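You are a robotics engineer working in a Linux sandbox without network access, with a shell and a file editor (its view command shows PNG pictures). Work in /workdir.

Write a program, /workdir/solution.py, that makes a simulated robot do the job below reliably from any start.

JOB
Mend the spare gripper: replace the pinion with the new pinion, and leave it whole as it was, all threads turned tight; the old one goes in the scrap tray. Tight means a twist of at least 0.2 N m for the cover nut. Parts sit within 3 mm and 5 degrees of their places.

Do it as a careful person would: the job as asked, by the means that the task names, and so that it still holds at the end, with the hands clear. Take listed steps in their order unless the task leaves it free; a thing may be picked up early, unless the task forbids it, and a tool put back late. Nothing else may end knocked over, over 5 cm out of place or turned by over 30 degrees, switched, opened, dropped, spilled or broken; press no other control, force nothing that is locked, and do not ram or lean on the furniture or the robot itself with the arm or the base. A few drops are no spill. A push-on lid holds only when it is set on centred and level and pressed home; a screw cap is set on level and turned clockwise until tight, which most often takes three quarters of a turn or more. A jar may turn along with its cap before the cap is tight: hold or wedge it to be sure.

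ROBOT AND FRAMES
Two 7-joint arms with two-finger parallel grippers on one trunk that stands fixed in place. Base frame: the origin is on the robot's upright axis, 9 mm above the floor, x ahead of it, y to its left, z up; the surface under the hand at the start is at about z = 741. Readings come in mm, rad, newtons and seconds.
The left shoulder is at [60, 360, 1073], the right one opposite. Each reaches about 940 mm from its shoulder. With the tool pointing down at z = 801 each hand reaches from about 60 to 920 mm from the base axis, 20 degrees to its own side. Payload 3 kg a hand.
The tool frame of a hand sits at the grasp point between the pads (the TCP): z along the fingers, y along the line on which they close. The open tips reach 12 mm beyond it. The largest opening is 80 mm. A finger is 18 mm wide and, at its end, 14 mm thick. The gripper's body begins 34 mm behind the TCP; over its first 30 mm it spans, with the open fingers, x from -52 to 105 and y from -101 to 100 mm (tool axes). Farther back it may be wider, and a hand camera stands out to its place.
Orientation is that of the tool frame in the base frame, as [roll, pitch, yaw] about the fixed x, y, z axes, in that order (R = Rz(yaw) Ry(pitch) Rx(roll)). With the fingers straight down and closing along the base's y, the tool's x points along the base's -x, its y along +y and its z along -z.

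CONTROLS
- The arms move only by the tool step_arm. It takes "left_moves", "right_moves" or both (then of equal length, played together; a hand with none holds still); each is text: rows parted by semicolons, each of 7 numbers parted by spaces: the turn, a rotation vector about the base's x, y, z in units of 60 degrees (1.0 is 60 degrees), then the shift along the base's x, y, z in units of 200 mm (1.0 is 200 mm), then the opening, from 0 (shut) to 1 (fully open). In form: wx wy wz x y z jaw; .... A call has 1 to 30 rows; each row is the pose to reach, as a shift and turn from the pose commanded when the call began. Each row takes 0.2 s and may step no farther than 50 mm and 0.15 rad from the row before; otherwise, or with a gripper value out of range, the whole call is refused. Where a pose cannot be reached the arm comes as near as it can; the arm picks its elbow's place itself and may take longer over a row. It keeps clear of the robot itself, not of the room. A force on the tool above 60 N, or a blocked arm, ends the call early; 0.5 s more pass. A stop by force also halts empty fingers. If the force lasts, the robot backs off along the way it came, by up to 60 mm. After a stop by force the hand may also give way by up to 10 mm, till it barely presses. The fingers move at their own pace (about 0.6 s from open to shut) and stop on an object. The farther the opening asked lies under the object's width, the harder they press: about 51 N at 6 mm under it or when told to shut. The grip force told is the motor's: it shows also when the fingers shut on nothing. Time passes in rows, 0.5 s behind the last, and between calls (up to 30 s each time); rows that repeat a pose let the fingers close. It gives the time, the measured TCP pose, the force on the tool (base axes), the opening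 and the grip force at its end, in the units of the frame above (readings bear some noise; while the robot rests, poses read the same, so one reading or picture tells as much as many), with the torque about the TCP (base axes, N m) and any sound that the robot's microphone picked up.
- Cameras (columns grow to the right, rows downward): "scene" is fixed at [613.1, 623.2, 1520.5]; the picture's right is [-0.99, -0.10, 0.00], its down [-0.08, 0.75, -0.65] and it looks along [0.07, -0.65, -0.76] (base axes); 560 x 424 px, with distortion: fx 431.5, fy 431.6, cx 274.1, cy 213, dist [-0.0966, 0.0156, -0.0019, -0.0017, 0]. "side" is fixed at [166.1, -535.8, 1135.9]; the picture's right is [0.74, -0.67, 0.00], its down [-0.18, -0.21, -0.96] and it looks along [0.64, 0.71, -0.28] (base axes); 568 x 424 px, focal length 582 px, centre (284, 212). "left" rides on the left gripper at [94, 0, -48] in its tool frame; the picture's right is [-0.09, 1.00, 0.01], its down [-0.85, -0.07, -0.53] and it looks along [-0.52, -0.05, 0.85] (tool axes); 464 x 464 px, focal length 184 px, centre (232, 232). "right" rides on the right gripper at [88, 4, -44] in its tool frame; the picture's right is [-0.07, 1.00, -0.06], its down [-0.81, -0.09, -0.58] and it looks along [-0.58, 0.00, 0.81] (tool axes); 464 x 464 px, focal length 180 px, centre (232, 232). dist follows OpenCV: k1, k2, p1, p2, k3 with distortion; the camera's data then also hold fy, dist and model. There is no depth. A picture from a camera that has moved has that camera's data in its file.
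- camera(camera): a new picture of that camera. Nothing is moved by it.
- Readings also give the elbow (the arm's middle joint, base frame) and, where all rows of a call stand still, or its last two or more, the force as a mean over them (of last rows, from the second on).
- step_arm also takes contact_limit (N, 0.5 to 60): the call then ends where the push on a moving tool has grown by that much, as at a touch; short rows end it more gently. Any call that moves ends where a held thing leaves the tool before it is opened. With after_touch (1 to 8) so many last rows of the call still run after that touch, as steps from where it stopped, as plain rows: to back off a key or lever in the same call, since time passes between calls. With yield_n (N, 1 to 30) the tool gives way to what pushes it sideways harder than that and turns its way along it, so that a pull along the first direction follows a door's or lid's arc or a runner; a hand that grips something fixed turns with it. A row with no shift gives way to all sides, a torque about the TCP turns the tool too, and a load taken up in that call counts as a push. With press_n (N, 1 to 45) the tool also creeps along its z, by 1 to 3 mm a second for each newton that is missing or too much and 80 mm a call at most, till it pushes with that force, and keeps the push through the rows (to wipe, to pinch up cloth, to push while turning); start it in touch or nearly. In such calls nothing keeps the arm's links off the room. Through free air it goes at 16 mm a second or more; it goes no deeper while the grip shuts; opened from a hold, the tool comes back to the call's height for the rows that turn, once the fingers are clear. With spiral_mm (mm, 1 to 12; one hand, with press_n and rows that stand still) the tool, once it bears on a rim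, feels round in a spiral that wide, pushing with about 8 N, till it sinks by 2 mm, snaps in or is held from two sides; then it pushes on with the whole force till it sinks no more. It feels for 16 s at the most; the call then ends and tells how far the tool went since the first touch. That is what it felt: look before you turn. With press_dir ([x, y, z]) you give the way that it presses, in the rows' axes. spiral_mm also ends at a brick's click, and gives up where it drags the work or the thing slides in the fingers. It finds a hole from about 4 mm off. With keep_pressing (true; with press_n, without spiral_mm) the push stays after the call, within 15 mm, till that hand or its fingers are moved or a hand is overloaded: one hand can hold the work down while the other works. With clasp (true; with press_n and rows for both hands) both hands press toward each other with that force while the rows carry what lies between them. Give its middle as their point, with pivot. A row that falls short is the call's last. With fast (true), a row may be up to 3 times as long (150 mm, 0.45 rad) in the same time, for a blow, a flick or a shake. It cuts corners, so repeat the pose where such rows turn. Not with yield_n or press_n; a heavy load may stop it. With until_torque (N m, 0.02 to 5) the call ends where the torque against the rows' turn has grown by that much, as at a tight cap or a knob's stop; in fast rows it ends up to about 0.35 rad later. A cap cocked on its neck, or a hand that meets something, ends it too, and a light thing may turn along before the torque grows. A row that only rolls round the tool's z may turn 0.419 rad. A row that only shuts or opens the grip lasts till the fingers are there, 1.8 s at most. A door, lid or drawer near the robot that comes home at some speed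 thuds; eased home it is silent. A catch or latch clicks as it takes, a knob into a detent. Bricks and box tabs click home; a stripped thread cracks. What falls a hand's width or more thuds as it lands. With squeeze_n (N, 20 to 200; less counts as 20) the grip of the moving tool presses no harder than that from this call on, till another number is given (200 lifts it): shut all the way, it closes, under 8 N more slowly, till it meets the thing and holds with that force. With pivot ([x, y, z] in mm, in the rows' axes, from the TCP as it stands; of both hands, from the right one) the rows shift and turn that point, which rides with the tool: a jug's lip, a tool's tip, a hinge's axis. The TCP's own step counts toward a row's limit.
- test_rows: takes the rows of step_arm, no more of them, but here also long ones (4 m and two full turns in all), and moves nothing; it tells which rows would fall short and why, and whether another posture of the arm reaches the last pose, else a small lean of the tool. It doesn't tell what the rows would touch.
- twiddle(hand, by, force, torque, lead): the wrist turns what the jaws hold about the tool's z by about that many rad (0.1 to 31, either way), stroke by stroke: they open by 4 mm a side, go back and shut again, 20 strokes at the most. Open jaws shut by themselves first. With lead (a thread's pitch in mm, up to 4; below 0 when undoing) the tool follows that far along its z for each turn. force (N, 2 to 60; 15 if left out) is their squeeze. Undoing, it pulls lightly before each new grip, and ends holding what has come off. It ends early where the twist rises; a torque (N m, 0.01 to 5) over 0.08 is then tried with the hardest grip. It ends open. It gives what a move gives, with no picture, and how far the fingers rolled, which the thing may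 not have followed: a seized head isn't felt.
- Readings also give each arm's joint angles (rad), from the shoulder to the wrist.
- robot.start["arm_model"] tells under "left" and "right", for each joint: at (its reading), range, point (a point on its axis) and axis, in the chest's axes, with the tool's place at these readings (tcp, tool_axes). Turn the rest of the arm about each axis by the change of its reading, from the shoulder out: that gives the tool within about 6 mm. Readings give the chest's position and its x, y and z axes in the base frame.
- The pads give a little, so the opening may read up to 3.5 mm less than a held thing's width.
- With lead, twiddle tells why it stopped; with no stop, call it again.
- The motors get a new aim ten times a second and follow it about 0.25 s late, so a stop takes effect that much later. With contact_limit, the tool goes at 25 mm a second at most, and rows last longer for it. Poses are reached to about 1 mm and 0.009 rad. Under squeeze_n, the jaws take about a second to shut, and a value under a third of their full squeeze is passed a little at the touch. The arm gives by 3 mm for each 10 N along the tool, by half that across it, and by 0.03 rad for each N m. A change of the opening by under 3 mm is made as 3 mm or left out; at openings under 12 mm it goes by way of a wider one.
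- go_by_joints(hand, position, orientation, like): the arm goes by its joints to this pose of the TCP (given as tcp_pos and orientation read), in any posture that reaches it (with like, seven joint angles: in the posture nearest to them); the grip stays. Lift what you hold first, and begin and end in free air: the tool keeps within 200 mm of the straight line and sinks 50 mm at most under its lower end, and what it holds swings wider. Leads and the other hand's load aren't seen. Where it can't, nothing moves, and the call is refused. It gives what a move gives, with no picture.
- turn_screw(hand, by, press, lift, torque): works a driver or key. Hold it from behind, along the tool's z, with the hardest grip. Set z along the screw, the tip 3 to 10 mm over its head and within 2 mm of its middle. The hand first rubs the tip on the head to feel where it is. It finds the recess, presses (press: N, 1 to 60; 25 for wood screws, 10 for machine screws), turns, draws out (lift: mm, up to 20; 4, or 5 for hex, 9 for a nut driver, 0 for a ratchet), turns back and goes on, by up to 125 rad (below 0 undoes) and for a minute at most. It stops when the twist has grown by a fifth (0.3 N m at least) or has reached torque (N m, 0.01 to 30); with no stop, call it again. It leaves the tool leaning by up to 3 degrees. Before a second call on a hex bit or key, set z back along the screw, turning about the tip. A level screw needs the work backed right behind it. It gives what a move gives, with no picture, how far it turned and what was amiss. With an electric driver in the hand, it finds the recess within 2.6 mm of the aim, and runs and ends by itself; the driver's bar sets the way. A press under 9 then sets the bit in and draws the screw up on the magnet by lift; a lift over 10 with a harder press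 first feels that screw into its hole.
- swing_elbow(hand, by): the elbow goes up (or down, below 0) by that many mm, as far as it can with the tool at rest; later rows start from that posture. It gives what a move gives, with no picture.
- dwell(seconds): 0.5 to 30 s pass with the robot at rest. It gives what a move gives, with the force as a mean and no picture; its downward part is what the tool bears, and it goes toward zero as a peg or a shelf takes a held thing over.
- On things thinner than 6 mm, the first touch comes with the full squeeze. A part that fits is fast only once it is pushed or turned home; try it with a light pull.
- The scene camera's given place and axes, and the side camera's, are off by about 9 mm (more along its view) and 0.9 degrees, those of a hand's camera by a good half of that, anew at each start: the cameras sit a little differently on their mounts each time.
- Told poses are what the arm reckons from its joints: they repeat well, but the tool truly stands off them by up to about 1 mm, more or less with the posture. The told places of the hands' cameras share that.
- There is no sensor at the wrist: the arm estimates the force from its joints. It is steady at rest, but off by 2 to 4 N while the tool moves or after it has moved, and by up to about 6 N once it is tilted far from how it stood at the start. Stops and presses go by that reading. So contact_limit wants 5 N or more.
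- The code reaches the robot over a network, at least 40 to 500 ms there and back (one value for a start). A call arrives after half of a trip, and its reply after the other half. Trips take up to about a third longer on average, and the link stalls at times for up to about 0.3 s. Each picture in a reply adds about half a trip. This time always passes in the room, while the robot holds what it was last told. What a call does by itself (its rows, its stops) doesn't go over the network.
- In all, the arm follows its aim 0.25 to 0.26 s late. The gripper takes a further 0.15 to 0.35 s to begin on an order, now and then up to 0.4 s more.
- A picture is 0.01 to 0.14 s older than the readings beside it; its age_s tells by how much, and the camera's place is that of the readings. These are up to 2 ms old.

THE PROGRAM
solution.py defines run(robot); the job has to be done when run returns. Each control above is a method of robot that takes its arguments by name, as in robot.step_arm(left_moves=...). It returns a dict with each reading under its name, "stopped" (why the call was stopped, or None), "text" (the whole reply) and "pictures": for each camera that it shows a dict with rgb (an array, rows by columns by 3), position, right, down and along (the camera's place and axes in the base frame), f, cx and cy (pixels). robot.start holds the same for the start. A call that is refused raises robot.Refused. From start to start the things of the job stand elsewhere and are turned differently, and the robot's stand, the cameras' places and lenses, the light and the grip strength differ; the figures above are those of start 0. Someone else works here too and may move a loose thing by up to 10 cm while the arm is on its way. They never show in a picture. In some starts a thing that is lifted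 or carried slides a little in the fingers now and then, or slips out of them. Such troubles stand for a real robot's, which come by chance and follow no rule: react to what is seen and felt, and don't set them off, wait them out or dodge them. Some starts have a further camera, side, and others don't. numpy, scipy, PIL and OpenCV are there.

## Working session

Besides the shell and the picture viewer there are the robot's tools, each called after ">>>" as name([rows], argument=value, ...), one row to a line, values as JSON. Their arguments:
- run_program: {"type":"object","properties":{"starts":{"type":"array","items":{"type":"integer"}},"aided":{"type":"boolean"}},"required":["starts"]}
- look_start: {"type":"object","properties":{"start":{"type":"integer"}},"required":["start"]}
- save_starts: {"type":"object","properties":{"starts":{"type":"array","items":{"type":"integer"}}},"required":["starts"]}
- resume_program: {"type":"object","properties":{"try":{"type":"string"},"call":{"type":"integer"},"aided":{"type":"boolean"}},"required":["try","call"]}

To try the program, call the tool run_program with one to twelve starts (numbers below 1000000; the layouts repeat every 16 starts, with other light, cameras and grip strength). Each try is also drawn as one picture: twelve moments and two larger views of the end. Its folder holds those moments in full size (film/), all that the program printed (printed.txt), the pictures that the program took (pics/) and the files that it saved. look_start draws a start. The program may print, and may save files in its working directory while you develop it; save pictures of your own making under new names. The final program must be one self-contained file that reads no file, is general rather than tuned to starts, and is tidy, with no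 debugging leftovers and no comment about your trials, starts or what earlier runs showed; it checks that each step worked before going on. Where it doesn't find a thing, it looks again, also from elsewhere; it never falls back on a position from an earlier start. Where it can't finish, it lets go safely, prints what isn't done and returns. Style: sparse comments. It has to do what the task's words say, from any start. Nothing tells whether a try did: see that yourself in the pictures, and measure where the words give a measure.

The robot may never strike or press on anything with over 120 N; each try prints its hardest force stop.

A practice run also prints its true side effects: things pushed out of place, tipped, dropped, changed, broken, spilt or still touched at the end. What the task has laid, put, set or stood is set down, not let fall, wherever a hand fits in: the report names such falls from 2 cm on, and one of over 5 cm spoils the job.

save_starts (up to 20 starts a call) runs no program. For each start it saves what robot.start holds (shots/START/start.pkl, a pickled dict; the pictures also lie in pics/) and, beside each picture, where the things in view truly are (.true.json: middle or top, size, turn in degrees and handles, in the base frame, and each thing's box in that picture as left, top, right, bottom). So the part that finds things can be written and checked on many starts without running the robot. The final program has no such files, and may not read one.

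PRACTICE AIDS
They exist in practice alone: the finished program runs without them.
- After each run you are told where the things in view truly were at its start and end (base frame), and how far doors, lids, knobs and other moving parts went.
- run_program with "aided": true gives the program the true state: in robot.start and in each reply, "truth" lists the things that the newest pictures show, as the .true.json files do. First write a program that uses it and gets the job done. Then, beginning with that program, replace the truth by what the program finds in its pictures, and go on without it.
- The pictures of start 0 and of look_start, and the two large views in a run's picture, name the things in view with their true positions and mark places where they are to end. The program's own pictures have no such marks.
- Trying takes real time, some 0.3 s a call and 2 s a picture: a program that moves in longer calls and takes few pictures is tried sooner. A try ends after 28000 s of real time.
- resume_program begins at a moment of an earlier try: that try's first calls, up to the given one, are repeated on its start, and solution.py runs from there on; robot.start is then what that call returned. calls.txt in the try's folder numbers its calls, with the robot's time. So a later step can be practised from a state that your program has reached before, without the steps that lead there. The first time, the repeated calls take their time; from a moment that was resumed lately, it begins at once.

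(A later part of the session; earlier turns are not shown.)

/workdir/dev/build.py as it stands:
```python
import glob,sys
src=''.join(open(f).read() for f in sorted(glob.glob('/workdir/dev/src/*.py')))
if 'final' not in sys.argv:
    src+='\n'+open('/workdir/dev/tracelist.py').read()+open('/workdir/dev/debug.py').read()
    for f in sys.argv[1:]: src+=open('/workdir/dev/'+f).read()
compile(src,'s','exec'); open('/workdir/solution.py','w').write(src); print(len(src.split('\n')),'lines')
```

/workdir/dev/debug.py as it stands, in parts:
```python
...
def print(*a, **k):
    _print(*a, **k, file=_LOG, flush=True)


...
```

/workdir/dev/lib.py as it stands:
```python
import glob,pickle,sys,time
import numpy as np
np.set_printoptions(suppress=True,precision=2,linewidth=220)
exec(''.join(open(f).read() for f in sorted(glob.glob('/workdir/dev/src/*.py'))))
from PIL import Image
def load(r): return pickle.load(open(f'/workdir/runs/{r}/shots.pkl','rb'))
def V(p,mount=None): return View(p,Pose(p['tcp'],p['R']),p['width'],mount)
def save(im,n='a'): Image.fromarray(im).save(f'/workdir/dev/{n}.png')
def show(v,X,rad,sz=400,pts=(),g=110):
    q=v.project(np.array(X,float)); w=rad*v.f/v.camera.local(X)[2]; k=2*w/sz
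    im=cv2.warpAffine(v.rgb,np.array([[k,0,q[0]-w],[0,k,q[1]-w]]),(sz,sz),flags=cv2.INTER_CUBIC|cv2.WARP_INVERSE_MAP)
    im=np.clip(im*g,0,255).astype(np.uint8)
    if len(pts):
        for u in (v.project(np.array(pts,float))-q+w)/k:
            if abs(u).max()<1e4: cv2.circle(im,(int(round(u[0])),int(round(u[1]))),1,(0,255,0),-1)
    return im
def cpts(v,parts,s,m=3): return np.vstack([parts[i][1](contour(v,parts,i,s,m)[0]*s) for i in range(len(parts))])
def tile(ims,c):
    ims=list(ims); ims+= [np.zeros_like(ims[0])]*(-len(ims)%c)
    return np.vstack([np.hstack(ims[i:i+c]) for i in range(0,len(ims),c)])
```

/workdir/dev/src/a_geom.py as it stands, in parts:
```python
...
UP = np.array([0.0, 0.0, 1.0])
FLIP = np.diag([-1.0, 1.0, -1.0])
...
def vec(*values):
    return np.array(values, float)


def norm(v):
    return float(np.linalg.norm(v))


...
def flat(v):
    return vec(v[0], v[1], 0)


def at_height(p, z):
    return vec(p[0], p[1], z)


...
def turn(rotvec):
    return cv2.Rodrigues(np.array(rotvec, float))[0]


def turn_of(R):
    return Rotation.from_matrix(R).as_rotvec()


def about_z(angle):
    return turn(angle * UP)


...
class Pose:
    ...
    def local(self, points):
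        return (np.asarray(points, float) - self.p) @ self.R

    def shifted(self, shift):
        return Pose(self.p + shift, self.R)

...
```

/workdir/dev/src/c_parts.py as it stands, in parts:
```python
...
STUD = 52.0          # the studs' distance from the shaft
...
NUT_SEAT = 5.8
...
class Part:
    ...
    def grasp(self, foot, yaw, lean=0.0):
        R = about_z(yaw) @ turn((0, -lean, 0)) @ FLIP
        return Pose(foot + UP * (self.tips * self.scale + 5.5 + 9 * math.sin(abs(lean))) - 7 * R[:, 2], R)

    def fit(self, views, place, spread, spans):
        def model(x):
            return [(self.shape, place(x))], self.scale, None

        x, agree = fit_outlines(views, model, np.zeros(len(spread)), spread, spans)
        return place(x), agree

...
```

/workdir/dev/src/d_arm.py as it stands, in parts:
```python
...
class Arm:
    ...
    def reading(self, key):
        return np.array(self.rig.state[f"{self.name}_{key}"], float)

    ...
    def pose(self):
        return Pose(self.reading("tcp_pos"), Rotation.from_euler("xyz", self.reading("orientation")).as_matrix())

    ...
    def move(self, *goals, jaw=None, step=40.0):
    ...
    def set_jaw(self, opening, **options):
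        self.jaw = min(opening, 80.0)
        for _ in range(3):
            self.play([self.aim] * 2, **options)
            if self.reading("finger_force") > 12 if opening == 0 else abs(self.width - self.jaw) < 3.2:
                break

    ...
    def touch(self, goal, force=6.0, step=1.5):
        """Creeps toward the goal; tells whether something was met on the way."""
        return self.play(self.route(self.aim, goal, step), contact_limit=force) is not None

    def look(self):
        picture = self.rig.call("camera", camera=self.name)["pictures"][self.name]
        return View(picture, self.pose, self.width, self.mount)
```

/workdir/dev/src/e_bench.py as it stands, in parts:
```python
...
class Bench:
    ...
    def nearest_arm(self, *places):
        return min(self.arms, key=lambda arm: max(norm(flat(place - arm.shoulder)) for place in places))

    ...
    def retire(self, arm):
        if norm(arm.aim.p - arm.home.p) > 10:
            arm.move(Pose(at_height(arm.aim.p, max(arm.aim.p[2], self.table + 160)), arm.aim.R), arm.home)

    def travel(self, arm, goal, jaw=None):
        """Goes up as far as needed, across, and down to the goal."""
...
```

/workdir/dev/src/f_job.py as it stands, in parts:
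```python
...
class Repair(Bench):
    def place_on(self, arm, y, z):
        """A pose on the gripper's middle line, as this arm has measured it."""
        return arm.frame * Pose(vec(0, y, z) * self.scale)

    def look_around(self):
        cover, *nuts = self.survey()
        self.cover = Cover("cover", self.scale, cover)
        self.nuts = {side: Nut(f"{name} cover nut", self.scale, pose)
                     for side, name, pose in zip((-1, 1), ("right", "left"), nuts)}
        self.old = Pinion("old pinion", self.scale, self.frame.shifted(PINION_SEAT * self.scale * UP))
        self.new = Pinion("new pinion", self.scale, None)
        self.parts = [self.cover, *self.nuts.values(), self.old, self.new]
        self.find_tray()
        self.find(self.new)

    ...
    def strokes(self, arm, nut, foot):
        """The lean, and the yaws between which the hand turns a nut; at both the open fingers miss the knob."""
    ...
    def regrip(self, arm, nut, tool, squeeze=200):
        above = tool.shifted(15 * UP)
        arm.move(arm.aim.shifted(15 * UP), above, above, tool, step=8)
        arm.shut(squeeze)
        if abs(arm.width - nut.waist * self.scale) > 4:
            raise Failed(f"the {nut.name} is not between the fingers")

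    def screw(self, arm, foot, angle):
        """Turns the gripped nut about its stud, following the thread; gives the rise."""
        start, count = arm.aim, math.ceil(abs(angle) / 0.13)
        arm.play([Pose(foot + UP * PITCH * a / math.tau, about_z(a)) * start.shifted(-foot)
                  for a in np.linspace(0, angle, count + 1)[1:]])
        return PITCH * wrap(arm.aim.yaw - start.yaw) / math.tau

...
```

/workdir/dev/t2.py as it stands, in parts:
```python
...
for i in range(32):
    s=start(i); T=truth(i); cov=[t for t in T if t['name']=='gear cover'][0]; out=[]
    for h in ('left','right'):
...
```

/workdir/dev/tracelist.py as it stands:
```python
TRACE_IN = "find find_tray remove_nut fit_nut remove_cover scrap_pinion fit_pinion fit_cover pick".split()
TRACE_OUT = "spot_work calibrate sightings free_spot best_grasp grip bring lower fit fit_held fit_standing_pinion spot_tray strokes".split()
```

```bash
cd /workdir/runs; for s in 4 5 12 7; do echo "=== $s"; grep -v "^ *File\|^    [ ~^]*$" 017_start$s/log.txt | sed '/CRASH/,$d' | tail -$([ $s = 7 ] && echo 30 || echo 9) | cut -c1-330; done; grep -h "TWIST\|OFF" 017_start*/log.txt
```

```text
=== 4
 298    < fit  = [P([ 661.7 -172.4  748.7] [  0.    0.  -88.3]), 1.00]
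 302       TRUE V45 cover nut [661, -173, 757] y-19 t0 rel[ 0.3 -0.5  8.9]
 302      < fit  = [P([ 661.4 -172.6  749.2] [  0.6   0.  -88.1]), 1.00]
 302     < fit_held right cover nut, V45, P([-0.4  0.  17.2] [-0.1  0.1 90.1]) = P([-0.1 -0.1 16.7] [-0.7  0.1 89.9])
 302    < grip right, right cover nut, P([ 661.7 -172.4  765.7] [0.  0.  1.9]) = True
 302   < pick  = right
 303      ~ right {} stopped in row 13 (right hand): the held thing left the tool; the commanded pose is now the measured one [657.6, -35.6, 849.7] F [-0.6, 1.5, -1.8] T [-0.08, -0.14, -0.09] w 0.0
 303    ! bring Dropped(<<run_path>.Arm object at 0x7f35b6bff250>)
 303   ! fit_nut Dropped(<<run_path>.Arm object at 0x7f35b6bff250>)
=== 5
 231    < best_grasp right, right cover nut, 0.00 = P([ 647.5 -270.6  764.3] [ 0.   0.  -6.5])
 233    < fit  = [P([ 649.4 -271.1  747.6] [  0.    0.  -97.4]), 0.89]
 237      < fit  = [P([ 647.7 -270.5  749.4] [  0.6   0.  -97.7]), 0.83]
 237     < fit_held right cover nut, V45, P([ 0.3  0.  16.7] [ 0.2 -0.  91. ]) = P([ 2.   0.4 14.9] [-0.4 -0.  91.3])
 237    < grip right, right cover nut, P([ 649.4 -271.1  764.3] [ 0.   0.  -6.5]) = True
 237   < pick  = right
 238      ~ right {} stopped in row 8 (right hand): the held thing left the tool; the commanded pose is now the measured one [661.2, -220.9, 844.5] F [0.4, -1.6, 0.0] T [0.28, 0.06, -0.08] w 0.0
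 238    ! bring Dropped(<<run_path>.Arm object at 0x7f5a0f887250>)
 238   ! fit_nut Dropped(<<run_path>.Arm object at 0x7f5a0f887250>)
=== 12
 232   < lower left, P([583.2 158.8 764.3] [-0.   0.   2.8]) = -0.96
 234  > remove_cover  t=508
 234   < best_grasp left, cover, 0.00 = P([713.3   3.3 823.4] [0.  0.  4.3])
 237     TRUE V29 cover nut [584, 159, 755] y19 t0
 241     < fit  = [P([713.8   2.9 803.2] [0.  0.3 4.3]), 0.97]
 241    < fit_held cover, V30, P([ 0.1  0.  20.2] [ 0.   0.  -0.2]) = P([-0.3 -0.5 20.6] [ 0.   0.3 -0.2])
 241   < grip left, cover, P([713.3   3.3 823.4] [0.  0.  4.3]) = True
 242     ~ left {'contact_limit': 40} stopped in row 7 (left hand): the held thing left the tool; the commanded pose is now the measured one [713.3, 3.4, 841.6] F [0.8, -0.5, -0.3] T [-0.13, 0.19, -0.01] w 0.0
 242   ! remove_cover Dropped(<<run_path>.Arm object at 0x7efc817fd7f0>)
=== 7
 301    > find cover t=690
 308     < sightings cover, [V41, V42, V43] = [P([503.6 -32.6 750.6] [ 0.   0.  -6.2]), P([757.  126.6 750.6] [ 0.  0. -3.])]
 312     < fit  = [P([506.3 -30.2 741.6] [ 0.   0.  -6.2]), 0.73]
 312    < best_grasp right, cover, 0.00 = P([506.3 -30.2 761.8] [ 0.   0.  -6.2])
 314    < fit  = [P([506.6 -31.9 741.6] [ 0.   0.  -6.3]), 0.57]
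 314    > find cover t=709
 321     < sightings cover, [V47, V48, V49] = [P([503.9 -32.6 750.6] [ 0.   0.  -6.1]), P([757.2 126.4 750.6] [ 0.   0.  -3.3])]
 325     < fit  = [P([506.  -30.1 741.6] [ 0.   0.  -6.2]), 0.77]
 325    < best_grasp right, cover, 0.00 = P([506.  -30.1 761.8] [ 0.   0.  -6.2])
 327    < fit  = [P([506.9 -32.  741.6] [ 0.   0.  -6.4]), 0.57]
 327    > find cover t=729
 334     < sightings cover, [V53, V54, V55] = [P([503.7 -32.4 750.6] [ 0.   0.  -6.2]), P([757.1 126.5 750.6] [ 0.   0.  -2.9])]
 338     < fit  = [P([506.3 -30.4 741.6] [ 0.   0.  -6.2]), 0.81]
 338    < best_grasp right, cover, 0.00 = P([506.3 -30.4 761.8] [ 0.   0.  -6.2])
 340    < fit  = [P([507.  -31.7 741.6] [ 0.   0.  -6.3]), 0.57]
 340    > find cover t=749
 347     < sightings cover, [V59, V60, V61] = [P([503.8 -32.6 750.6] [ 0.   0.  -6.2]), P([757.2 126.5 750.6] [ 0.   0.  -2.7])]
 351     < fit  = [P([506.4 -30.4 741.6] [ 0.   0.  -6.2]), 0.75]
 351    < best_grasp right, cover, 0.00 = P([506.4 -30.4 761.8] [ 0.   0.  -6.2])
 353    < fit  = [P([507.1 -32.1 741.6] [ 0.   0.  -6.4]), 0.58]
 353    > find cover t=768
 360     < sightings cover, [V65, V66, V67] = [P([503.7 -32.6 750.6] [ 0.   0.  -6.1]), P([757.2 126.6 750.6] [ 0.   0.  -3.2])]
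 364     < fit  = [P([506.1 -30.3 741.6] [ 0.   0.  -6.2]), 0.79]
 364    < best_grasp right, cover, 0.00 = P([506.1 -30.3 761.8] [ 0.   0.  -6.2])
 366    < fit  = [P([506.9 -31.9 741.6] [ 0.   0.  -6.4]), 0.56]
 366    > find cover t=788
 373     < sightings cover, [V71, V72, V73] = [P([503.8 -32.5 750.6] [ 0.   0.  -6.1]), P([757.2 126.7 750.6] [ 0.   0.  -2.6])]
 377     < fit  = [P([506.2 -30.4 741.6] [ 0.   0.  -6.2]), 0.77]
 377    ! pick Failed('the cover could not be gripped')
 377   ! fit_cover Failed('the cover could not be gripped')
OFF after 5.3 turns
OFF after 4.6 turns
-0.01 -0.03 -0.03 -0.02 -0.02 -0.01 0.00 -0.03 -0.01 -0.02 -0.01 0.02 -0.02 0.22 0.19 0.11 0.39 0.14 0.15 0.44 0.50 TWIST right 2.40 0
-0.04 -0.03 -0.05 -0.06 -0.04 -0.04 -0.03 0.00 -0.01 -0.02 -0.02 -0.03 0.08 0.63 0.65 0.76 TWIST right 2.40 0
OFF after 5.0 turns
OFF after 5.0 turns
0.00 0.04 0.01 -0.02 0.10 0.01 0.06 -0.04 0.04 0.01 0.02 0.14 1.05 0.89 0.63 TWIST right 2.40 0
-0.02 0.13 0.03 0.10 0.10 -0.01 0.01 -0.05 -0.02 -0.02 0.02 -0.04 0.52 0.71 0.60 TWIST right 2.40 0
OFF after 5.0 turns
OFF after 5.0 turns
-0.02 -0.01 0.02 -0.02 -0.01 -0.01 0.08 -0.01 -0.02 -0.01 -0.07 -0.02 0.75 0.74 0.72 TWIST right 2.40 0
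0.00 -0.01 0.00 0.00 0.02 0.05 0.01 0.02 -0.04 -0.05 -0.02 -0.01 0.58 0.38 0.37 TWIST left 2.40 0
OFF after 5.3 turns
OFF after 5.3 turns
OFF after 5.3 turns
OFF after 3.8 turns
-0.03 0.04 -0.04 -0.08 0.03 0.14 0.01 -0.02 0.00 0.01 0.00 0.10 0.04 0.27 0.06 0.02 0.05 0.06 0.05 0.00 0.10 0.18 0.15 -0.02 0.09 0.10 0.25 0.23 0.19 0.14 TWIST right 2.40 0
0.03 0.13 0.06 -0.03 0.10 0.23 -0.02 0.08 0.04 0.01 -0.02 0.08 0.04 0.06 0.00 0.01 0.04 -0.15 -0.07 -0.11 -0.03 -0.03 0.03 -0.06 0.03 0.10 -0.11 0.09 0.06 -0.18 TWIST right 2.40 0
OFF after 4.2 turns
OFF after 4.6 turns
-0.03 -0.02 -0.10 -0.01 0.00 0.06 -0.08 -0.02 -0.01 0.02 -0.01 0.05 -0.01 0.30 0.38 0.28 TWIST right 2.40 0
-0.02 0.02 -0.02 0.00 0.01 -0.01 -0.02 0.01 -0.02 -0.01 -0.02 -0.04 -0.01 0.23 0.07 0.26 0.26 0.13 0.24 0.38 0.33 0.25 0.30 TWIST left 2.42 0
OFF after 4.6 turns
OFF after 6.5 turns
OFF after 3.4 turns
OFF after 3.8 turns
OFF after 3.8 turns
OFF after 4.2 turns
-0.02 -0.12 0.02 -0.01 -0.01 0.00 0.01 -0.05 -0.02 -0.01 -0.01 -0.02 -0.01 0.26 0.22 0.50 0.22 0.43 0.49 TWIST right 2.40 0
-0.05 -0.19 0.09 -0.02 -0.03 -0.02 0.01 0.00 -0.03 -0.01 -0.03 -0.02 -0.08 0.15 -0.06 -0.09 0.03 0.08 0.01 0.17 0.12 0.16 0.14 0.25 0.13 0.21 0.27 0.23 0.51 0.38 TWIST left 2.40 0
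OFF after 5.7 turns
OFF after 6.5 turns
OFF after 6.1 turns
OFF after 6.1 turns
0.00 -0.05 0.03 0.02 0.11 -0.03 -0.04 -0.11 -0.03 -0.02 0.00 0.00 -0.01 -0.03 0.03 0.37 0.42 0.50 TWIST right 2.40 0
-0.03 0.04 0.10 0.08 0.03 0.07 -0.06 0.00 0.05 -0.01 0.04 0.01 0.00 -0.02 0.03 0.77 0.69 0.86 TWIST left 2.40 0
OFF after 6.3 turns
OFF after 6.1 turns
-0.02 -0.02 0.01 -0.02 0.09 -0.04 0.08 -0.02 -0.02 -0.02 0.00 0.01 -0.01 -0.03 -0.01 -0.01 -0.03 -0.03 -0.02 -0.02 1.01 1.14 1.29 TWIST left 1.90 0.12
-0.07 -0.02 0.00 -0.10 -0.01 0.00 -0.02 -0.08 -0.02 0.01 0.02 -0.05 0.06 -0.01 -0.03 0.29 1.12 1.13 TWIST left 2.40 0
```

```bash
cd /workdir/runs; for s in 016_start0 016_start3 017_start{1,2,4,5,6,7,8,9,10,11,12,13}; do echo -n "$s: "; grep -oh "\(cover nut\|gear cover\|new pinion\|pinion\) \[[^]]*\] y[-0-9]* t[0-9]* rel\[[^]]*\]" $s/log.txt | sed 's/ \[[^]]*\] y[-0-9]*//; s/cover nut/N/; s/gear cover/C/; s/new pinion/P/; s/pinion/O/; s/rel//; s/  */ /g' | tr '\n' ';'; echo; done; grep "> find " 017_start*/log.txt | awk '$2>100'; grep -h "lower" 017_start*/log.txt | awk '{printf "%s ", $NF}'
```

```text
016_start0: 
016_start3: 
017_start1: N t0 [-0.1 -0.3 7.8];N t0 [-0.5 0.4 7.5];N t0 [-0.7 0.1 8.5];N t0 [0.2 0.4 9.4];C t0 [ 0.2 0.6 10.1];O t0 [ 0.8 1.4 16.3];P t0 [-0.8 0.6 14.5];C t0 [-0.2 0.5 8.8];N t0 [ 0.3 -0.2 8.6];N t0 [0.8 0.2 8. ];N t0 [1.5 0.4 8.4];
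017_start2: N t0 [-0.6 -0.3 9. ];N t0 [-0.3 -0.2 9.4];N t0 [ 0.4 -0.3 9.6];N t0 [-0. -0.8 9.2];C t0 [ 0.3 0.5 10.1];C t0 [-0.8 0.2 11. ];O t0 [-0.1 -1. 14.5];P t0 [-1.5 0.5 15. ];P t0 [-1.4 0.6 14.9];C t0 [ 1. -0. 9.9];N t0 [0.7 0.6 9.2];N t0 [-0.9 -0.3 9.7];N t0 [-0.8 -0.1 9.1];
017_start4: N t0 [ 1.3 -0.5 8.4];N t0 [ 0.9 -0.5 8.3];N t0 [-0.3 0. 7.6];N t0 [0.5 0.5 7.3];C t0 [-1. 0.3 9.1];O t0 [ 0. 0.7 14.6];P t0 [-0.7 0.1 14.6];P t0 [-0.2 0.2 14. ];C t0 [0.4 0.2 9. ];N t0 [ 0.3 -0.5 8.9];
017_start5: N t0 [-0.3 0.3 9.1];N t0 [0.2 0.1 9.5];N t0 [0.3 0.2 9.6];N t0 [0.1 0.3 9.7];C t0 [ 0.1 -0.3 10.3];C t0 [-0.1 -0.1 10.3];O t0 [-0.8 -0.9 14. ];O t0 [-1.2 -0.3 14.6];P t0 [ 1.2 0.5 14.4];C t0 [1. 0. 9.5];
017_start6: N t0 [-0.6 0.2 9.3];N t0 [-0.7 -0.1 8.5];N t0 [ 0.7 -0.5 6.9];N t0 [0. 0.1 8. ];C t0 [0.4 0.1 9.2];O t0 [ 0. -0.7 12.6];O t0 [-0.5 -0. 13.5];P t0 [ 0.8 -0.2 14.6];P t0 [ 0.6 -0.2 14.6];C t0 [1.4 0.4 8. ];N t0 [ 2.6 -0.3 8.9];N t0 [-0.6 -0.3 7.8];N t0 [-0.2 0.6 7.6];
017_start7: N t0 [ 0.2 -0.9 6.1];N t0 [-0.8 -0.4 5.5];N t0 [ 0.6 -0.5 6.6];N t0 [-0.2 0. 7.1];C t0 [-1.2 -0.1 8.1];C t0 [-0.8 0.5 8.6];O t0 [ 0.2 -0.5 16.9];O t0 [ 0.6 0.6 17.3];P t0 [-2. -0.3 13.7];
017_start8: N t0 [0.5 0.2 8.6];N t0 [0.3 0.4 8.8];N t0 [ 0. -1.1 6.4];N t0 [-0.7 0.1 6.7];C t0 [ 0.7 -0.1 11.3];C t0 [ 1. -0.6 11. ];O t0 [ 0.2 -0.4 13.9];O t0 [ 0.2 -0.5 13.4];P t0 [ 3. -0.3 14.7];C t0 [ 2.7 -0.3 8.1];N t0 [ 3.9 -0.2 8.1];N t0 [ 3. -0.5 8.8];N t0 [ 0.3 -0.8 7.4];
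017_start9: N t0 [1.3 0.3 8.7];N t0 [ 1.6 -0.4 8.8];N t0 [ 1. -0.2 7. ];N t0 [ 2. -0.5 6.2];C t0 [ 0.8 -0.9 9. ];O t0 [ 0.8 -1.2 14.3];P t0 [ 2.5 0.2 13.4];C t0 [ 3. -0.7 7.8];C t0 [3.2 0.2 8.6];N t0 [ 2.7 -1.4 7.6];N t0 [ 3.9 -0.7 6.8];N t0 [3.5 0.4 6.1];
017_start10: N t0 [-0.2 -0.1 9.1];N t0 [1. 0.6 9.7];N t0 [-0.1 0.5 9.5];N t0 [ 0.7 -0.2 9.2];C t0 [ 0.7 0.8 10.9];O t0 [ 2.7 -0.1 16.3];P t0 [ 1. 0.7 13.7];P t0 [ 1.2 0.6 14.4];C t0 [ 1.4 -0.1 9.7];N t0 [1.9 0.6 8.3];N t0 [0.9 0.2 8.4];N t0 [1.4 0.9 8.5];
017_start11: N t0 [-0.1 0.2 9.9];N t0 [0. 0.1 8.8];N t0 [0.7 0.1 8. ];N t0 [ 0.6 -0.3 8.4];C t0 [-0.2 0.4 9.8];O t0 [ 0.3 0. 14.6];P t0 [-0.8 -0.3 14.2];C t0 [ 0.3 -0.5 9.4];N t0 [0.8 0.3 8.7];N t0 [ 1. -0.1 9. ];N t0 [-0. -0.1 8.2];
017_start12: N t0 [ 0.1 -0.2 7. ];N t0 [-0.1 -0.1 6.3];N t0 [-1.2 0. 7.6];N t0 [0.1 0.3 7.8];
017_start13: N t0 [ 0.1 -0.4 8.9];N t0 [0.1 0.6 9.6];N t0 [-0.1 -0.3 8.7];N t0 [-0.2 0.5 9.1];C t0 [0.7 0.4 8.7];O t0 [-1.5 -0.2 14.7];P t0 [ 0.2 0.2 15.4];C t0 [1.1 0.6 9.4];N t0 [1.2 0.6 8.4];N t0 [0.1 0.3 7.8];
017_start11/log.txt: 267    > find cover t=574
017_start7/log.txt: 301    > find cover t=690
017_start7/log.txt: 314    > find cover t=709
017_start7/log.txt: 327    > find cover t=729
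017_start7/log.txt: 340    > find cover t=749
017_start7/log.txt: 353    > find cover t=768
017_start7/log.txt: 366    > find cover t=788
017_start9/log.txt: 341    > find right cover nut t=782
017_start9/log.txt: 354    > find right cover nut t=803
017_start9/log.txt: 367    > find right cover nut t=824
017_start9/log.txt: 380    > find right cover nut t=846
-1.35 -1.12 0.06 0.72 0.04 0.24 1.16 0.86 0.62 0.16 1.02 0.01 -1.00 -1.32 -0.77 -0.77 0.03 -0.65 0.10 -0.16 18.14 -0.10 -0.30 0.31 -2.46 -0.96 -0.71 -0.44 0.07 0.49 -0.43 -0.17 0.95 0.75 -0.30 -0.76 0.55 -0.21 -0.61 -0.75 0.36 0.68 -1.37 -1.54 0.04 -0.06 18.43 -0.14 0.83 0.90 1.33 -0.01 -1.14 -1.03 0.33 -1.16 0.81 -0.52 -1.13 -1.21 -0.03 0.91 -3.04 -2.64 -1.19 1.82 20.05 -0.22 -1.68 1.54 -0.50 -1.62 0.66 -0.46 1.55 -0.32 -1.41 1.06 0.98 -1.58 -1.36 1.04 0.24 grep: 016_start0/log.txt: No such file or directory
grep: 016_start3/log.txt: No such file or directory
```

```bash
cd /workdir/dev; cat >> lib.py <<'E'
def job(r): return pickle.load(open(f'/workdir/runs/{r}/job.pkl','rb'))
def VM(p,J):
    a=J['arms'][p['cam']]; return V(p,Pose(a[2],a[3]))
def thing(S,name):
    for p in S:
        for t in p['truth'] or []:
            if t['name']==name: return t
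E
cat > t3.py <<'E'
from lib import *
for r in ['016_start0','016_start3']+['017_start%d'%i for i in (1,2,4,5,6,7,8,9,10,11,12,13)]:
    S=load(r); J=job(r); c=thing(S,'gear cover'); p=thing(S,'new pinion'); n=thing(S,'cover nut'); L=thing(S,'gripper leaflet')
    t=vec(*c['centre'][:2],c['foot_top_z'][0])
    print(r,'s %.3f'%J['scale'],c['size'],p['size'],n['size'],'deck %.1f'%((t[2]-p['foot_top_z'][0])/J['scale']),'table err %.1f'%(J['table']-p['foot_top_z'][0]),[J['arms'][h][0]-t for h in('left','right')],L['centre'][:2],L['size'],L['yaw'])
E
python t3.py; cat ../runs/017_start13/calls.txt | tail -5 | cut -c1-200; ls ../runs/017_start4 ../runs/017_start4/film
```

```text
016_start0 s 1.032 [140.0, 58.0, 23.0] [36.0, 36.0, 24.0] [29.0, 29.0, 17.0] deck 60.1 table err -0.7 [array([-0.9 , -1.36, -0.56]), array([-0.33, -0.67, -1.1 ])] [955.0, 64.0] [405.0, 186.0, 256.0] -98.0
016_start3 s 1.060 [144.0, 59.0, 23.0] [37.0, 37.0, 24.0] [30.0, 30.0, 18.0] deck 59.4 table err 0.2 [array([-0.65, -0.55,  0.81]), array([0.25, 0.38, 0.77])] [938.0, -4.0] [395.0, 181.0, 249.0] -82.0
017_start1 s 0.963 [131.0, 54.0, 21.0] [33.0, 33.0, 22.0] [27.0, 27.0, 16.0] deck 60.2 table err 0.3 [array([-0.03, -0.57,  0.57]), array([-0.13, -0.39, -0.48])] [903.0, -153.0] [432.0, 198.0, 273.0] -94.0
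017_start2 s 0.921 [126.0, 52.0, 20.0] [32.0, 32.0, 21.0] [26.0, 26.0, 16.0] deck 59.7 table err -0.0 [array([0.18, 1.09, 0.01]), array([0.26, 0.04, 0.53])] [885.0, 45.0] [434.0, 199.0, 274.0] -86.0
017_start4 s 1.000 [136.0, 56.0, 22.0] [35.0, 35.0, 23.0] [28.0, 28.0, 17.0] deck 59.0 table err -0.3 [array([-0.46, -0.84,  0.55]), array([-0.39,  0.07,  0.88])] [887.0, 143.0] [443.0, 203.0, 280.0] -76.0
017_start5 s 0.940 [127.0, 52.0, 21.0] [32.0, 32.0, 22.0] [26.0, 26.0, 16.0] deck 59.6 table err -0.4 [array([-0.27,  0.15, -0.56]), array([-0.17, -0.41,  0.49])] [951.0, -61.0] [447.0, 205.0, 283.0] -104.0
017_start6 s 1.028 [140.0, 58.0, 23.0] [36.0, 36.0, 24.0] [29.0, 29.0, 17.0] deck 60.3 table err 0.0 [array([ 0.07, -0.16, -1.12]), array([ 0.22, -0.04,  0.52])] [942.0, -88.0] [414.0, 190.0, 261.0] -95.0
017_start7 s 0.981 [133.0, 55.0, 22.0] [34.0, 34.0, 23.0] [27.0, 27.0, 17.0] deck 60.1 table err 0.6 [array([-0.57, -0.6 ,  1.88]), array([-0.94, -0.15, -0.88])] [951.0, -157.0] [394.0, 181.0, 249.0] -99.0
017_start8 s 0.994 [135.0, 55.0, 22.0] [34.0, 34.0, 23.0] [28.0, 28.0, 17.0] deck 59.4 table err 0.1 [array([-0.02,  1.39, -0.37]), array([0.48, 1.  , 1.85])] [918.0, -134.0] [440.0, 202.0, 278.0] -96.0
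017_start9 s 1.043 [141.0, 58.0, 23.0] [36.0, 36.0, 24.0] [29.0, 29.0, 18.0] deck 59.5 table err -1.0 [array([0.76, 0.76, 0.41]), array([-0.13, -0.06, -1.17])] [1064.0, 45.0] [447.0, 205.0, 282.0] -84.0
017_start10 s 1.039 [141.0, 58.0, 23.0] [36.0, 36.0, 24.0] [29.0, 29.0, 18.0] deck 59.7 table err -0.2 [array([ 0.13,  0.1 , -0.31]), array([ 0.08, -0.35,  0.47])] [987.0, -205.0] [422.0, 193.0, 266.0] -94.0
017_start11 s 0.982 [134.0, 55.0, 22.0] [34.0, 34.0, 23.0] [28.0, 28.0, 17.0] deck 59.1 table err -0.1 [array([-0.59,  0.07,  0.62]), array([-0.17,  0.24,  1.03])] [870.0, 80.0] [440.0, 202.0, 278.0] -89.0
017_start12 s 0.937 [127.0, 52.0, 21.0] [32.0, 32.0, 22.0] [26.0, 26.0, 16.0] deck 59.8 table err -0.2 [array([ 0.27, -0.66,  0.55]), array([ 0.27,  0.17, -0.41])] [948.0, -44.0] [450.0, 206.0, 284.0] -87.0
017_start13 s 1.033 [141.0, 58.0, 23.0] [36.0, 36.0, 24.0] [29.0, 29.0, 18.0] deck 59.1 table err 0.0 [array([-0.59, -0.2 ,  1.16]), array([ 0.51, -0.33,  0.8 ])] [931.0, -106.0] [449.0, 206.0, 283.0] -94.0
522 1438.1 s step_arm
523 1439.5 s step_arm
524 1440.5 s step_arm
525 1440.9 s camera
526 1445.3 s step_arm
../runs/017_start4:
calls.txt
film
film.png
job.pkl
log.txt
pics
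printed.txt
shots.pkl
solution.py

../runs/017_start4/film:
00_0s.png
01_24s.png
02_48s.png
03_92s.png
04_123s.png
05_154s.png
06_196s.png
07_251s.png
08_318s.png
09_448s.png
10_558s.png
11_675s.png
```

```bash
cd /workdir/dev; grep -n "calibrate" ../runs/017_start{7,8,9,13}/log.txt | cut -c1-200; sed -n '/> fit_pinion/,/TWIST/p' ../runs/017_start9/log.txt | cut -c1-220 | grep -v "~" | head -60; cat > t3.py <<'E'
from lib import *
ims=[]
for r,call,K,g in [('017_start7',314,Cover,(507.5,-31.3,-6.2)),('017_start9',341,Nut,None),('017_start8',None,Nut,None)]:
    S=load(r); J=job(r); s=J['scale']
    i=[i for i,p in enumerate(S) if p['call']==call][0] if call else [i for i,p in enumerate(S) if p['part']=='right cover nut'][2]-1
    p=S[i]; v=VM(p,J)
    t=min([t for t in p['truth'] if 'centre' in t],key=lambda t:norm(t['centre']-v.tool.p))
    T=Pose(at_height(t['centre'],J['table']),about_z(math.radians(t['yaw']+90)))
    part=K('x',s,T)
    P,a=part.fit([v], lambda x: Pose(T.p + flat(x), about_z(T.yaw + x[2])), (20, 20, 0.3),(16, 10, 5, 3, 2, 2))
    P2,a2=part.fit([v], lambda x: Pose(T.p + x[:3], about_z(T.yaw + x[3])), (20, 20,20, 0.3),(16, 10, 5, 3, 2, 2))
    print(r,P.p-T.p,a,P2.p-T.p,a2,v.f)
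    ims+=[show(v,T.p,part.radius*1.5,600,cpts(v,[(part.shape,P)],s)),cv2.resize(p['rgb'],(600,600))]
save(tile(ims[::2]+ims[1::2],3))
E
python t3.py
```

```text
../runs/017_start7/log.txt:3:  19  < calibrate left, P([722.1 -71.5 806. ] [ 0.   0.  -5.7]) = [727.4 -81.6 801.9  -0.1   1.    1.3  -0.   -2.9  -1.   -2.3  -0.   -0.    0. ]
../runs/017_start7/log.txt:4:  36  < calibrate right, P([727.4 -81.6 801.9] [ 0.   0.  -6.5]) = [727.1 -81.1 799.1  -0.1   1.    1.3   0.1  -0.1   4.    5.9   0.   -0.   -0. ]
../runs/017_start8/log.txt:3:  19  < calibrate left, P([698.2 -25.8 806. ] [0. 0. 6.]) = [697.  -23.6 805.6   0.1   1.    0.2   0.5  -2.4  -0.6   1.5   0.    0.    0. ]
../runs/017_start8/log.txt:4:  36  < calibrate right, P([697.  -23.6 805.6] [0.  0.  6.1]) = [697.5 -24.  807.8   0.1   1.    0.1   0.2   2.9   1.8   6.4   0.    0.   -0. ]
../runs/017_start9/log.txt:3:  19  < calibrate left, P([808.5 113.7 806. ] [0. 0. 7.]) = [801.8 112.8 818.4   0.1   1.    0.2   0.2  -6.7  -6.1   2.6   0.   -0.    0. ]
../runs/017_start9/log.txt:4:  36  < calibrate right, P([801.8 112.8 818.4] [0.  0.  6.6]) = [800.9 111.9 816.8   0.1   1.    0.2   0.2   1.3   4.8  -4.9   0.   -0.   -0. ]
../runs/017_start13/log.txt:3:  19  < calibrate left, P([685.8 -81.3 806. ] [ 0.   0.  -3.9]) = [688.4 -75.2 804.2  -0.1   1.   -0.2   1.7   1.9   5.4  -6.3   0.   -0.   -0. ]
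../runs/017_start13/log.txt:4:  36  < calibrate right, P([688.4 -75.2 804.2] [ 0.   0.  -3.4]) = [689.5 -75.3 803.8  -0.1   1.    0.3   2.4  -0.3   1.8  -4.3   0.    0.   -0. ]
 315  > fit_pinion  t=731
 315   > pick new pinion, [801.3 112.3 817.6] t=731
 315    < best_grasp left, new pinion, 0.00 = P([656.7 -96.3 781.6] [0.  0.  6.6])
 317    < fit_standing_pinion  = [P([659.7 -95.8 755. ] [ 0.   0.  -7.6]), [0.8  0.24 0.35]]
 321     < fit_held new pinion, V37, P([ 0.2  0.  26.8] [-0.1 -0.1 14.3]) = P([ 0.9  0.3 26. ] [ 0.1  0.5 12.4])
 321    < grip left, new pinion, P([659.7 -95.8 781.6] [0.  0.  6.6]) = True
 321   < pick  = left
 323      TRUE V38 new pinion [799, 112, 848] y37 t0 rel[ 2.5  0.2 13.4]
 323    < fit_held new pinion, V38, P([ 0.2  0.  26.8] [-0.1 -0.1 14.3]) = P([ 0.7  0.5 26.3] [ 0.3  1.3 15.5])
 323   < bring left, P([801.8 112.8 804.3] [0.  0.  6.6]), 30 = P([802.  112.9 831.1] [-0.   0.1 20.9])
 324   < lower left, P([802.  112.9 831.1] [-0.   0.1 20.9]) = -1.58
 327     TRUE V39 new pinion [801, 112, 816] y37 t0
 327  > fit_cover  t=756
 327   > pick cover, [801.3 112.3 817.6] t=756
 327    < best_grasp left, cover, 0.00 = P([612.6 251.5 775.7] [0.  0.  6.6])
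 329    < fit  = [P([612.6 251.9 755. ] [0.  0.  6.6]), 0.81]
 333       TRUE V41 gear cover [610, 251, 768] y-83 t0 rel[ 3.  -0.7  7.8]
 333      < fit  = [P([611.3 251.6 756.7] [0.  0.4 6.7]), 0.99]
 333     < fit_held cover, V41, P([ 0.4  0.  20.7] [-0.   0.1 -0.1]) = P([ 1.7 -0.2 19.1] [-0.   0.5 -0.1])
 333    < grip left, cover, P([612.6 251.9 775.7] [0.  0.  6.6]) = True
 333   < pick  = left
 335      TRUE V42 gear cover [799, 112, 855] y-83 t0 rel[3.2 0.2 8.6]
 335     < fit  = [P([800.5 112.1 844.4] [0.  0.3 6.6]), 0.94]
 335    < fit_held cover, V42, P([ 0.4  0.  20.7] [-0.   0.1 -0.1]) = P([ 1.7  0.1 19.2] [-0.   0.4 -0.1])
 335   < bring left, P([801.8 112.8 818.4] [0.  0.  6.6]), 24 = P([802.1 112.8 839.2] [-0.  -0.1  6.5])
 336   < lower left, P([802.1 112.8 839.2] [-0.  -0.1  6.5]) = -1.36
 339     TRUE V43 gear cover [800, 112, 830] y-84 t0
 339  > fit_nut -1 t=779
 339   > pick right cover nut, [808.   58.9 824.5], left t=779
 339    < best_grasp left, right cover nut, 0.08 = P([626.2  42.  772.9] [ 0.  -4.6  6.6])
 341    < fit  = [P([629.5  43.  755. ] [  0.    0.  -46.5]), 0.48]
 341    > find right cover nut t=782
 348     < sightings right cover nut, [V45, V46, V47] = [P([625.5  39.5 764. ] [ 0.   0.  10.9]), P([747.8 298.2 764. ] [  0.    0.  -49.3]), P([1368.6   94.6  764. ] [  0.    0.  -94.7])]
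 352     < fit  = [P([627.2  42.1 755. ] [ 0.   0.  12.3]), 1.00]
 352    < best_grasp left, right cover nut, 0.08 = P([626.6  42.1 772.9] [ 0.  -4.6  6.6])
 354    < fit  = [P([629.1  42.9 755. ] [ 0.   0.  14.1]), 0.59]
 354    > find right cover nut t=803
 361     < sightings right cover nut, [V51, V52, V53] = [P([625.6  39.2 764. ] [ 0.   0.  12.1]), P([747.7 298.  764. ] [  0.    0.  -48.3]), P([1368.    94.7  764. ] [ 0.   0.  85.3])]
 365     < fit  = [P([627.  42. 755.] [ 0.   0.  13.7]), 0.98]
 365    < best_grasp left, right cover nut, 0.08 = P([626.5  41.9 772.9] [ 0.  -4.6  6.6])
 367    < fit  = [P([629.5  43.2 755. ] [ 0.   0.  20.1]), 0.49]
 367    > find right cover nut t=824
 374     < sightings right cover nut, [V57, V58, V59] = [P([625.5  39.4 764. ] [ 0.   0.  11.6]), P([747.6 298.2 764. ] [  0.    0.  -48.3]), P([1371.1   94.5  764. ] [ 0.   0.  85.6])]
 378     < fit  = [P([627.3  42.1 755. ] [ 0.   0.  11.1]), 1.00]
 378    < best_grasp left, right cover nut, 0.08 = P([626.7  42.  772.9] [ 0.  -4.6  6.6])
 380    < fit  = [P([628.7  42.9 755. ] [0. 0. 3.]), 0.53]
 380    > find right cover nut t=846
 387     < sightings right cover nut, [V63, V64, V65] = [P([625.3  39.3 764. ] [ 0.   0.  13.9]), P([747.7 298.4 764. ] [  0.    0.  -47.7]), P([1368.5   94.4  764. ] [ 0.   0.  85.6])]
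 391     < fit  = [P([627.2  42.  755. ] [ 0.   0.  14.4]), 0.99]
 391    < best_grasp left, right cover nut, 0.08 = P([626.7  41.9 772.9] [ 0.  -4.6  6.6])
 393    < fit  = [P([629.1  42.8 755. ] [ 0.   0.  22.3]), 0.70]
 397      < fit  = [P([624.6  41.9 757.8] [ 0.3  0.8 21.8]), 0.54]
 397     < fit_held right cover nut, V69, P([ 0.4  0.  17.7] [ -1.1   4.7 -15.6]) = None
 397    < grip left, right cover nut, P([628.6  42.7 772.9] [ 0.  -4.6  6.6]) = True
 397   < pick  = left
 399      TRUE V70 cover nut [805, 60, 852] y-48 t0 rel[ 2.7 -1.4  7.6]
 399     < fit  = [P([805.1  61.7 844.8] [ -0.   -0.7 -31. ]), 0.77]
 399    < fit_held right cover nut, V70, P([ 0.4  0.  17.7] [ -1.1   4.7 -15.6]) = P([ 4.4 -0.1 14.7] [ -0.9   3.9 -14.5])
 399   < bring left, P([808.   58.9 830.5] [0. 0. 0.]), 12 = P([807.2  59.6 848.2] [  0.2  -4.8 -45.6])
 400   < lower left, P([807.2  59.6 848.2] [  0.2  -4.8 -45.6]) = 1.04
017_start7 [-1.43 -0.91  0.  ] 0.5736434108527132 [-0.1   0.11 -2.19] 1.0 211.3
017_start9 [4.47 0.96 0.  ] 0.6027397260273972 [1.63 0.43 1.91] 0.9868421052631579 203.3
017_start8 [3.48 1.   0.  ] 0.611764705882353 [1.31 0.84 2.05] 1.0 216.5
```

View /workdir/dev/a.png

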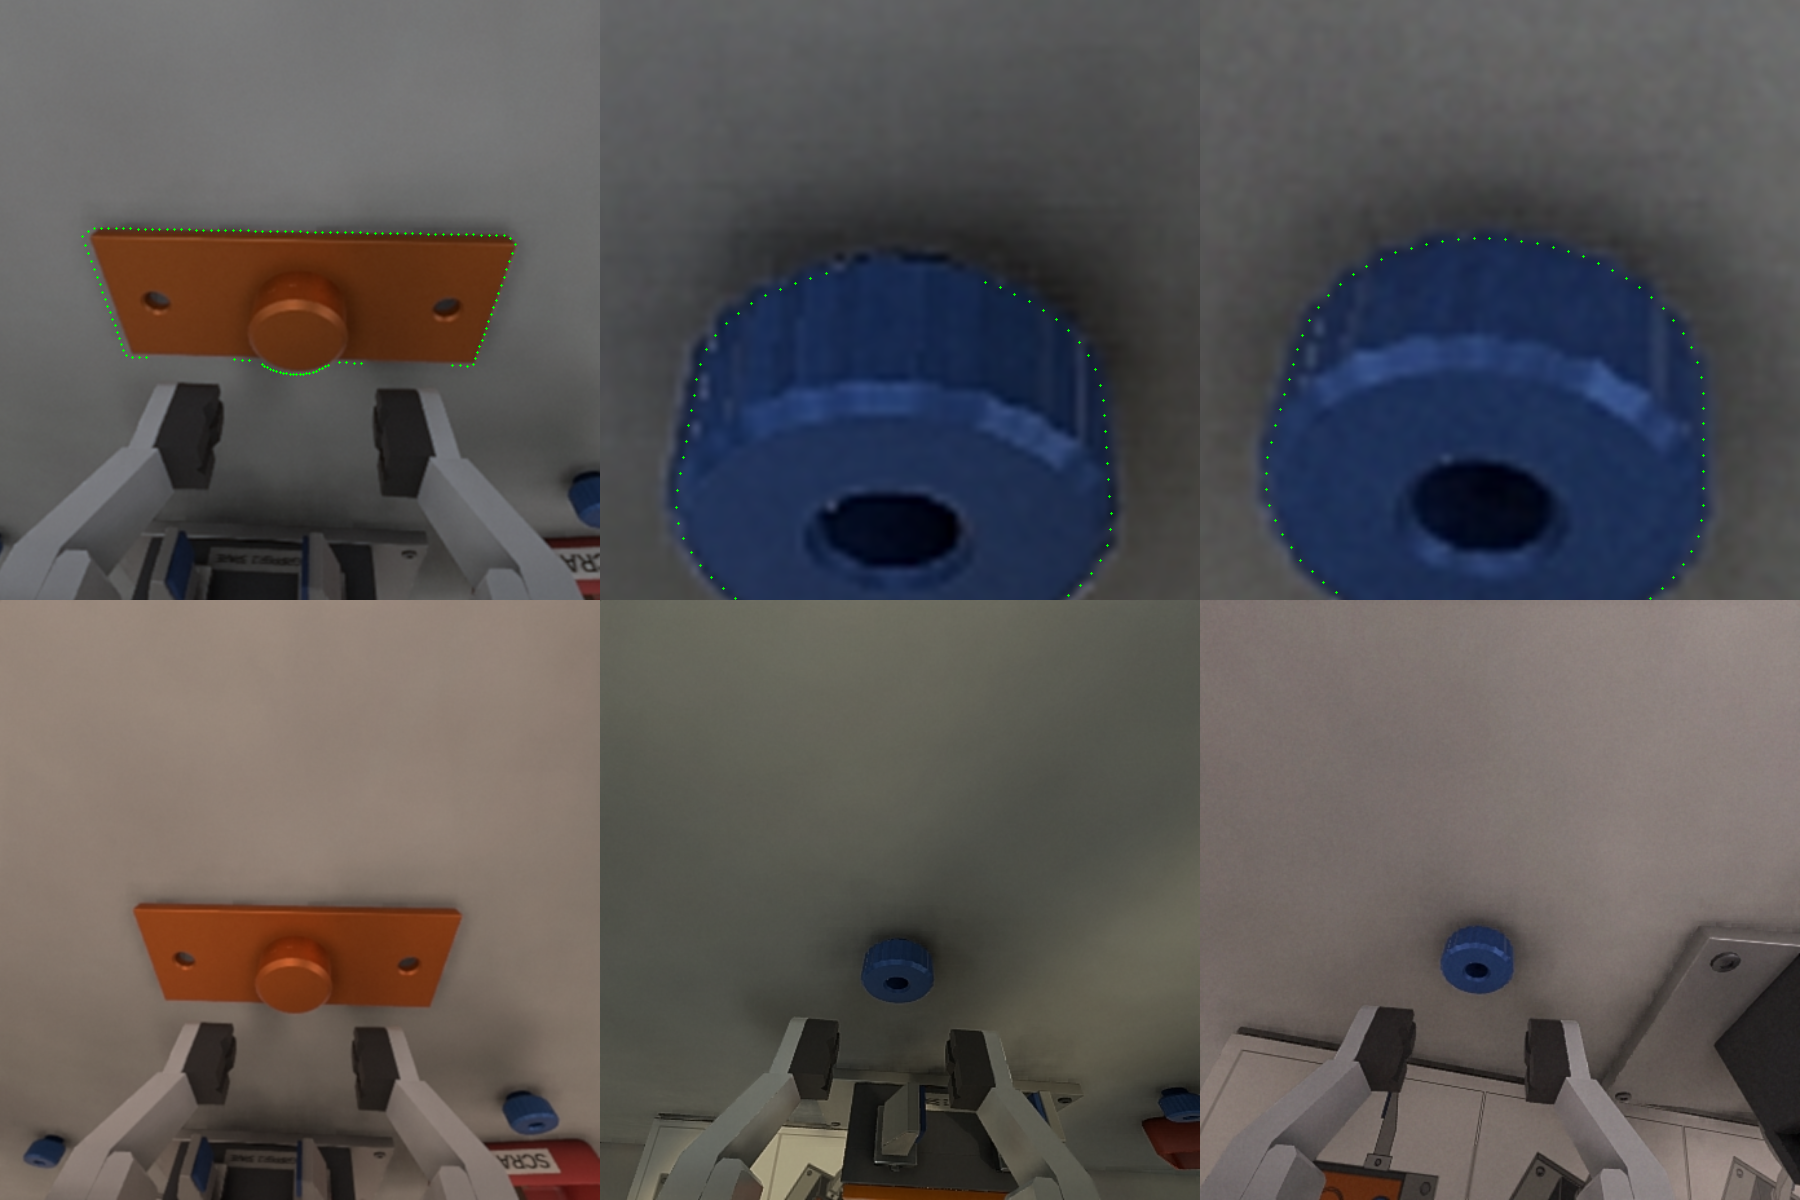

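```bash
cd /workdir/dev; cat > x_twist.py <<'E'

def _run(robot):
    job = Repair(robot)
    job.look_around()
    lifts = {side: job.frame.local(n.pose.p)[2] - NUT_SEAT * job.scale for side, n in job.nuts.items()}
    side = min(lifts, key=lifts.get)
    nut = job.nuts[side]
    arm = job.nearest_arm(nut.pose.p)
    seat = job.place_on(arm, side * STUD, NUT_SEAT).p
    lean, low, high = job.strokes(arm, nut, seat)
    job.travel(arm, nut.grasp(seat + 20 * UP, low, lean), jaw=nut.opening)
    for dz, step, n in [(0, 0.07, 12), (0, 0.15, 5), (0, 0.15, 1), (0, 0.15, 1), (0, 0.15, 1), (0, .06, 1), (0, .06, 1), (0, .06, 1), (-3, 0.15, 5), (-3, 0.06, 1), (-3, 0.06, 1), (3, .15, 5), (0, 2.4, 1), (0, 2.4, 1), (0, .6, 4)]:
        job.regrip(arm, nut, nut.grasp(seat + dz * UP, high if step*n>1 else low + step * n, lean))
        T = [arm.reading("torque")[2]]
        for i in range(n):
            job.screw(arm, seat, -step)
            T.append(arm.reading("torque")[2])
        job.rig.call("dwell", seconds=1.0)
        T.append(arm.reading("torque")[2]); F = arm.reading("force"); ff = arm.reading("finger_force"); w = arm.width
        arm.set_jaw(nut.opening)
        arm.look()
        print("X", dz, step, " ".join("%.2f" % (t - arm.reading("torque")[2]) for t in T), "F", F - arm.reading("force"), ff, w)
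    arm.move(arm.aim.shifted(40 * UP))
    job.retire(arm)
    arm = job.arms[0]
    spot = vec(500, 380, job.table)
    for yaw, leans in ((0, (0, 20, 30, 40)), (-2.9, (-30, -45, -55, -65, -75))):
        for l in leans:
            R = about_z(yaw) @ turn((0, -math.radians(l), 0)) @ FLIP
            goal = Pose(spot + 70 * UP, R)
            row = np.r_[turn_of(goal.R @ arm.aim.R.T) * 3 / math.pi, (goal.p - arm.aim.p) / 200, .4]
            job.rig.call("test_rows", left_moves=" ".join("%.4f" % v for v in row))
            arm.move(goal, jaw=30)
            arm.touch(goal.shifted(-70 * UP), 7, 3)
            print("X lean", l, "tcp height %.1f" % (arm.pose.p[2] - job.table), arm.reading("joint angles"))
            arm.move(goal)
    o = job.rig.call("test_rows", left_moves="0 0 0 4 0 1 1")
    print("X", {k: v for k, v in o.items()})
    job.retire(arm)
E
python build.py x_twist.py
```

```text
1264 lines
```

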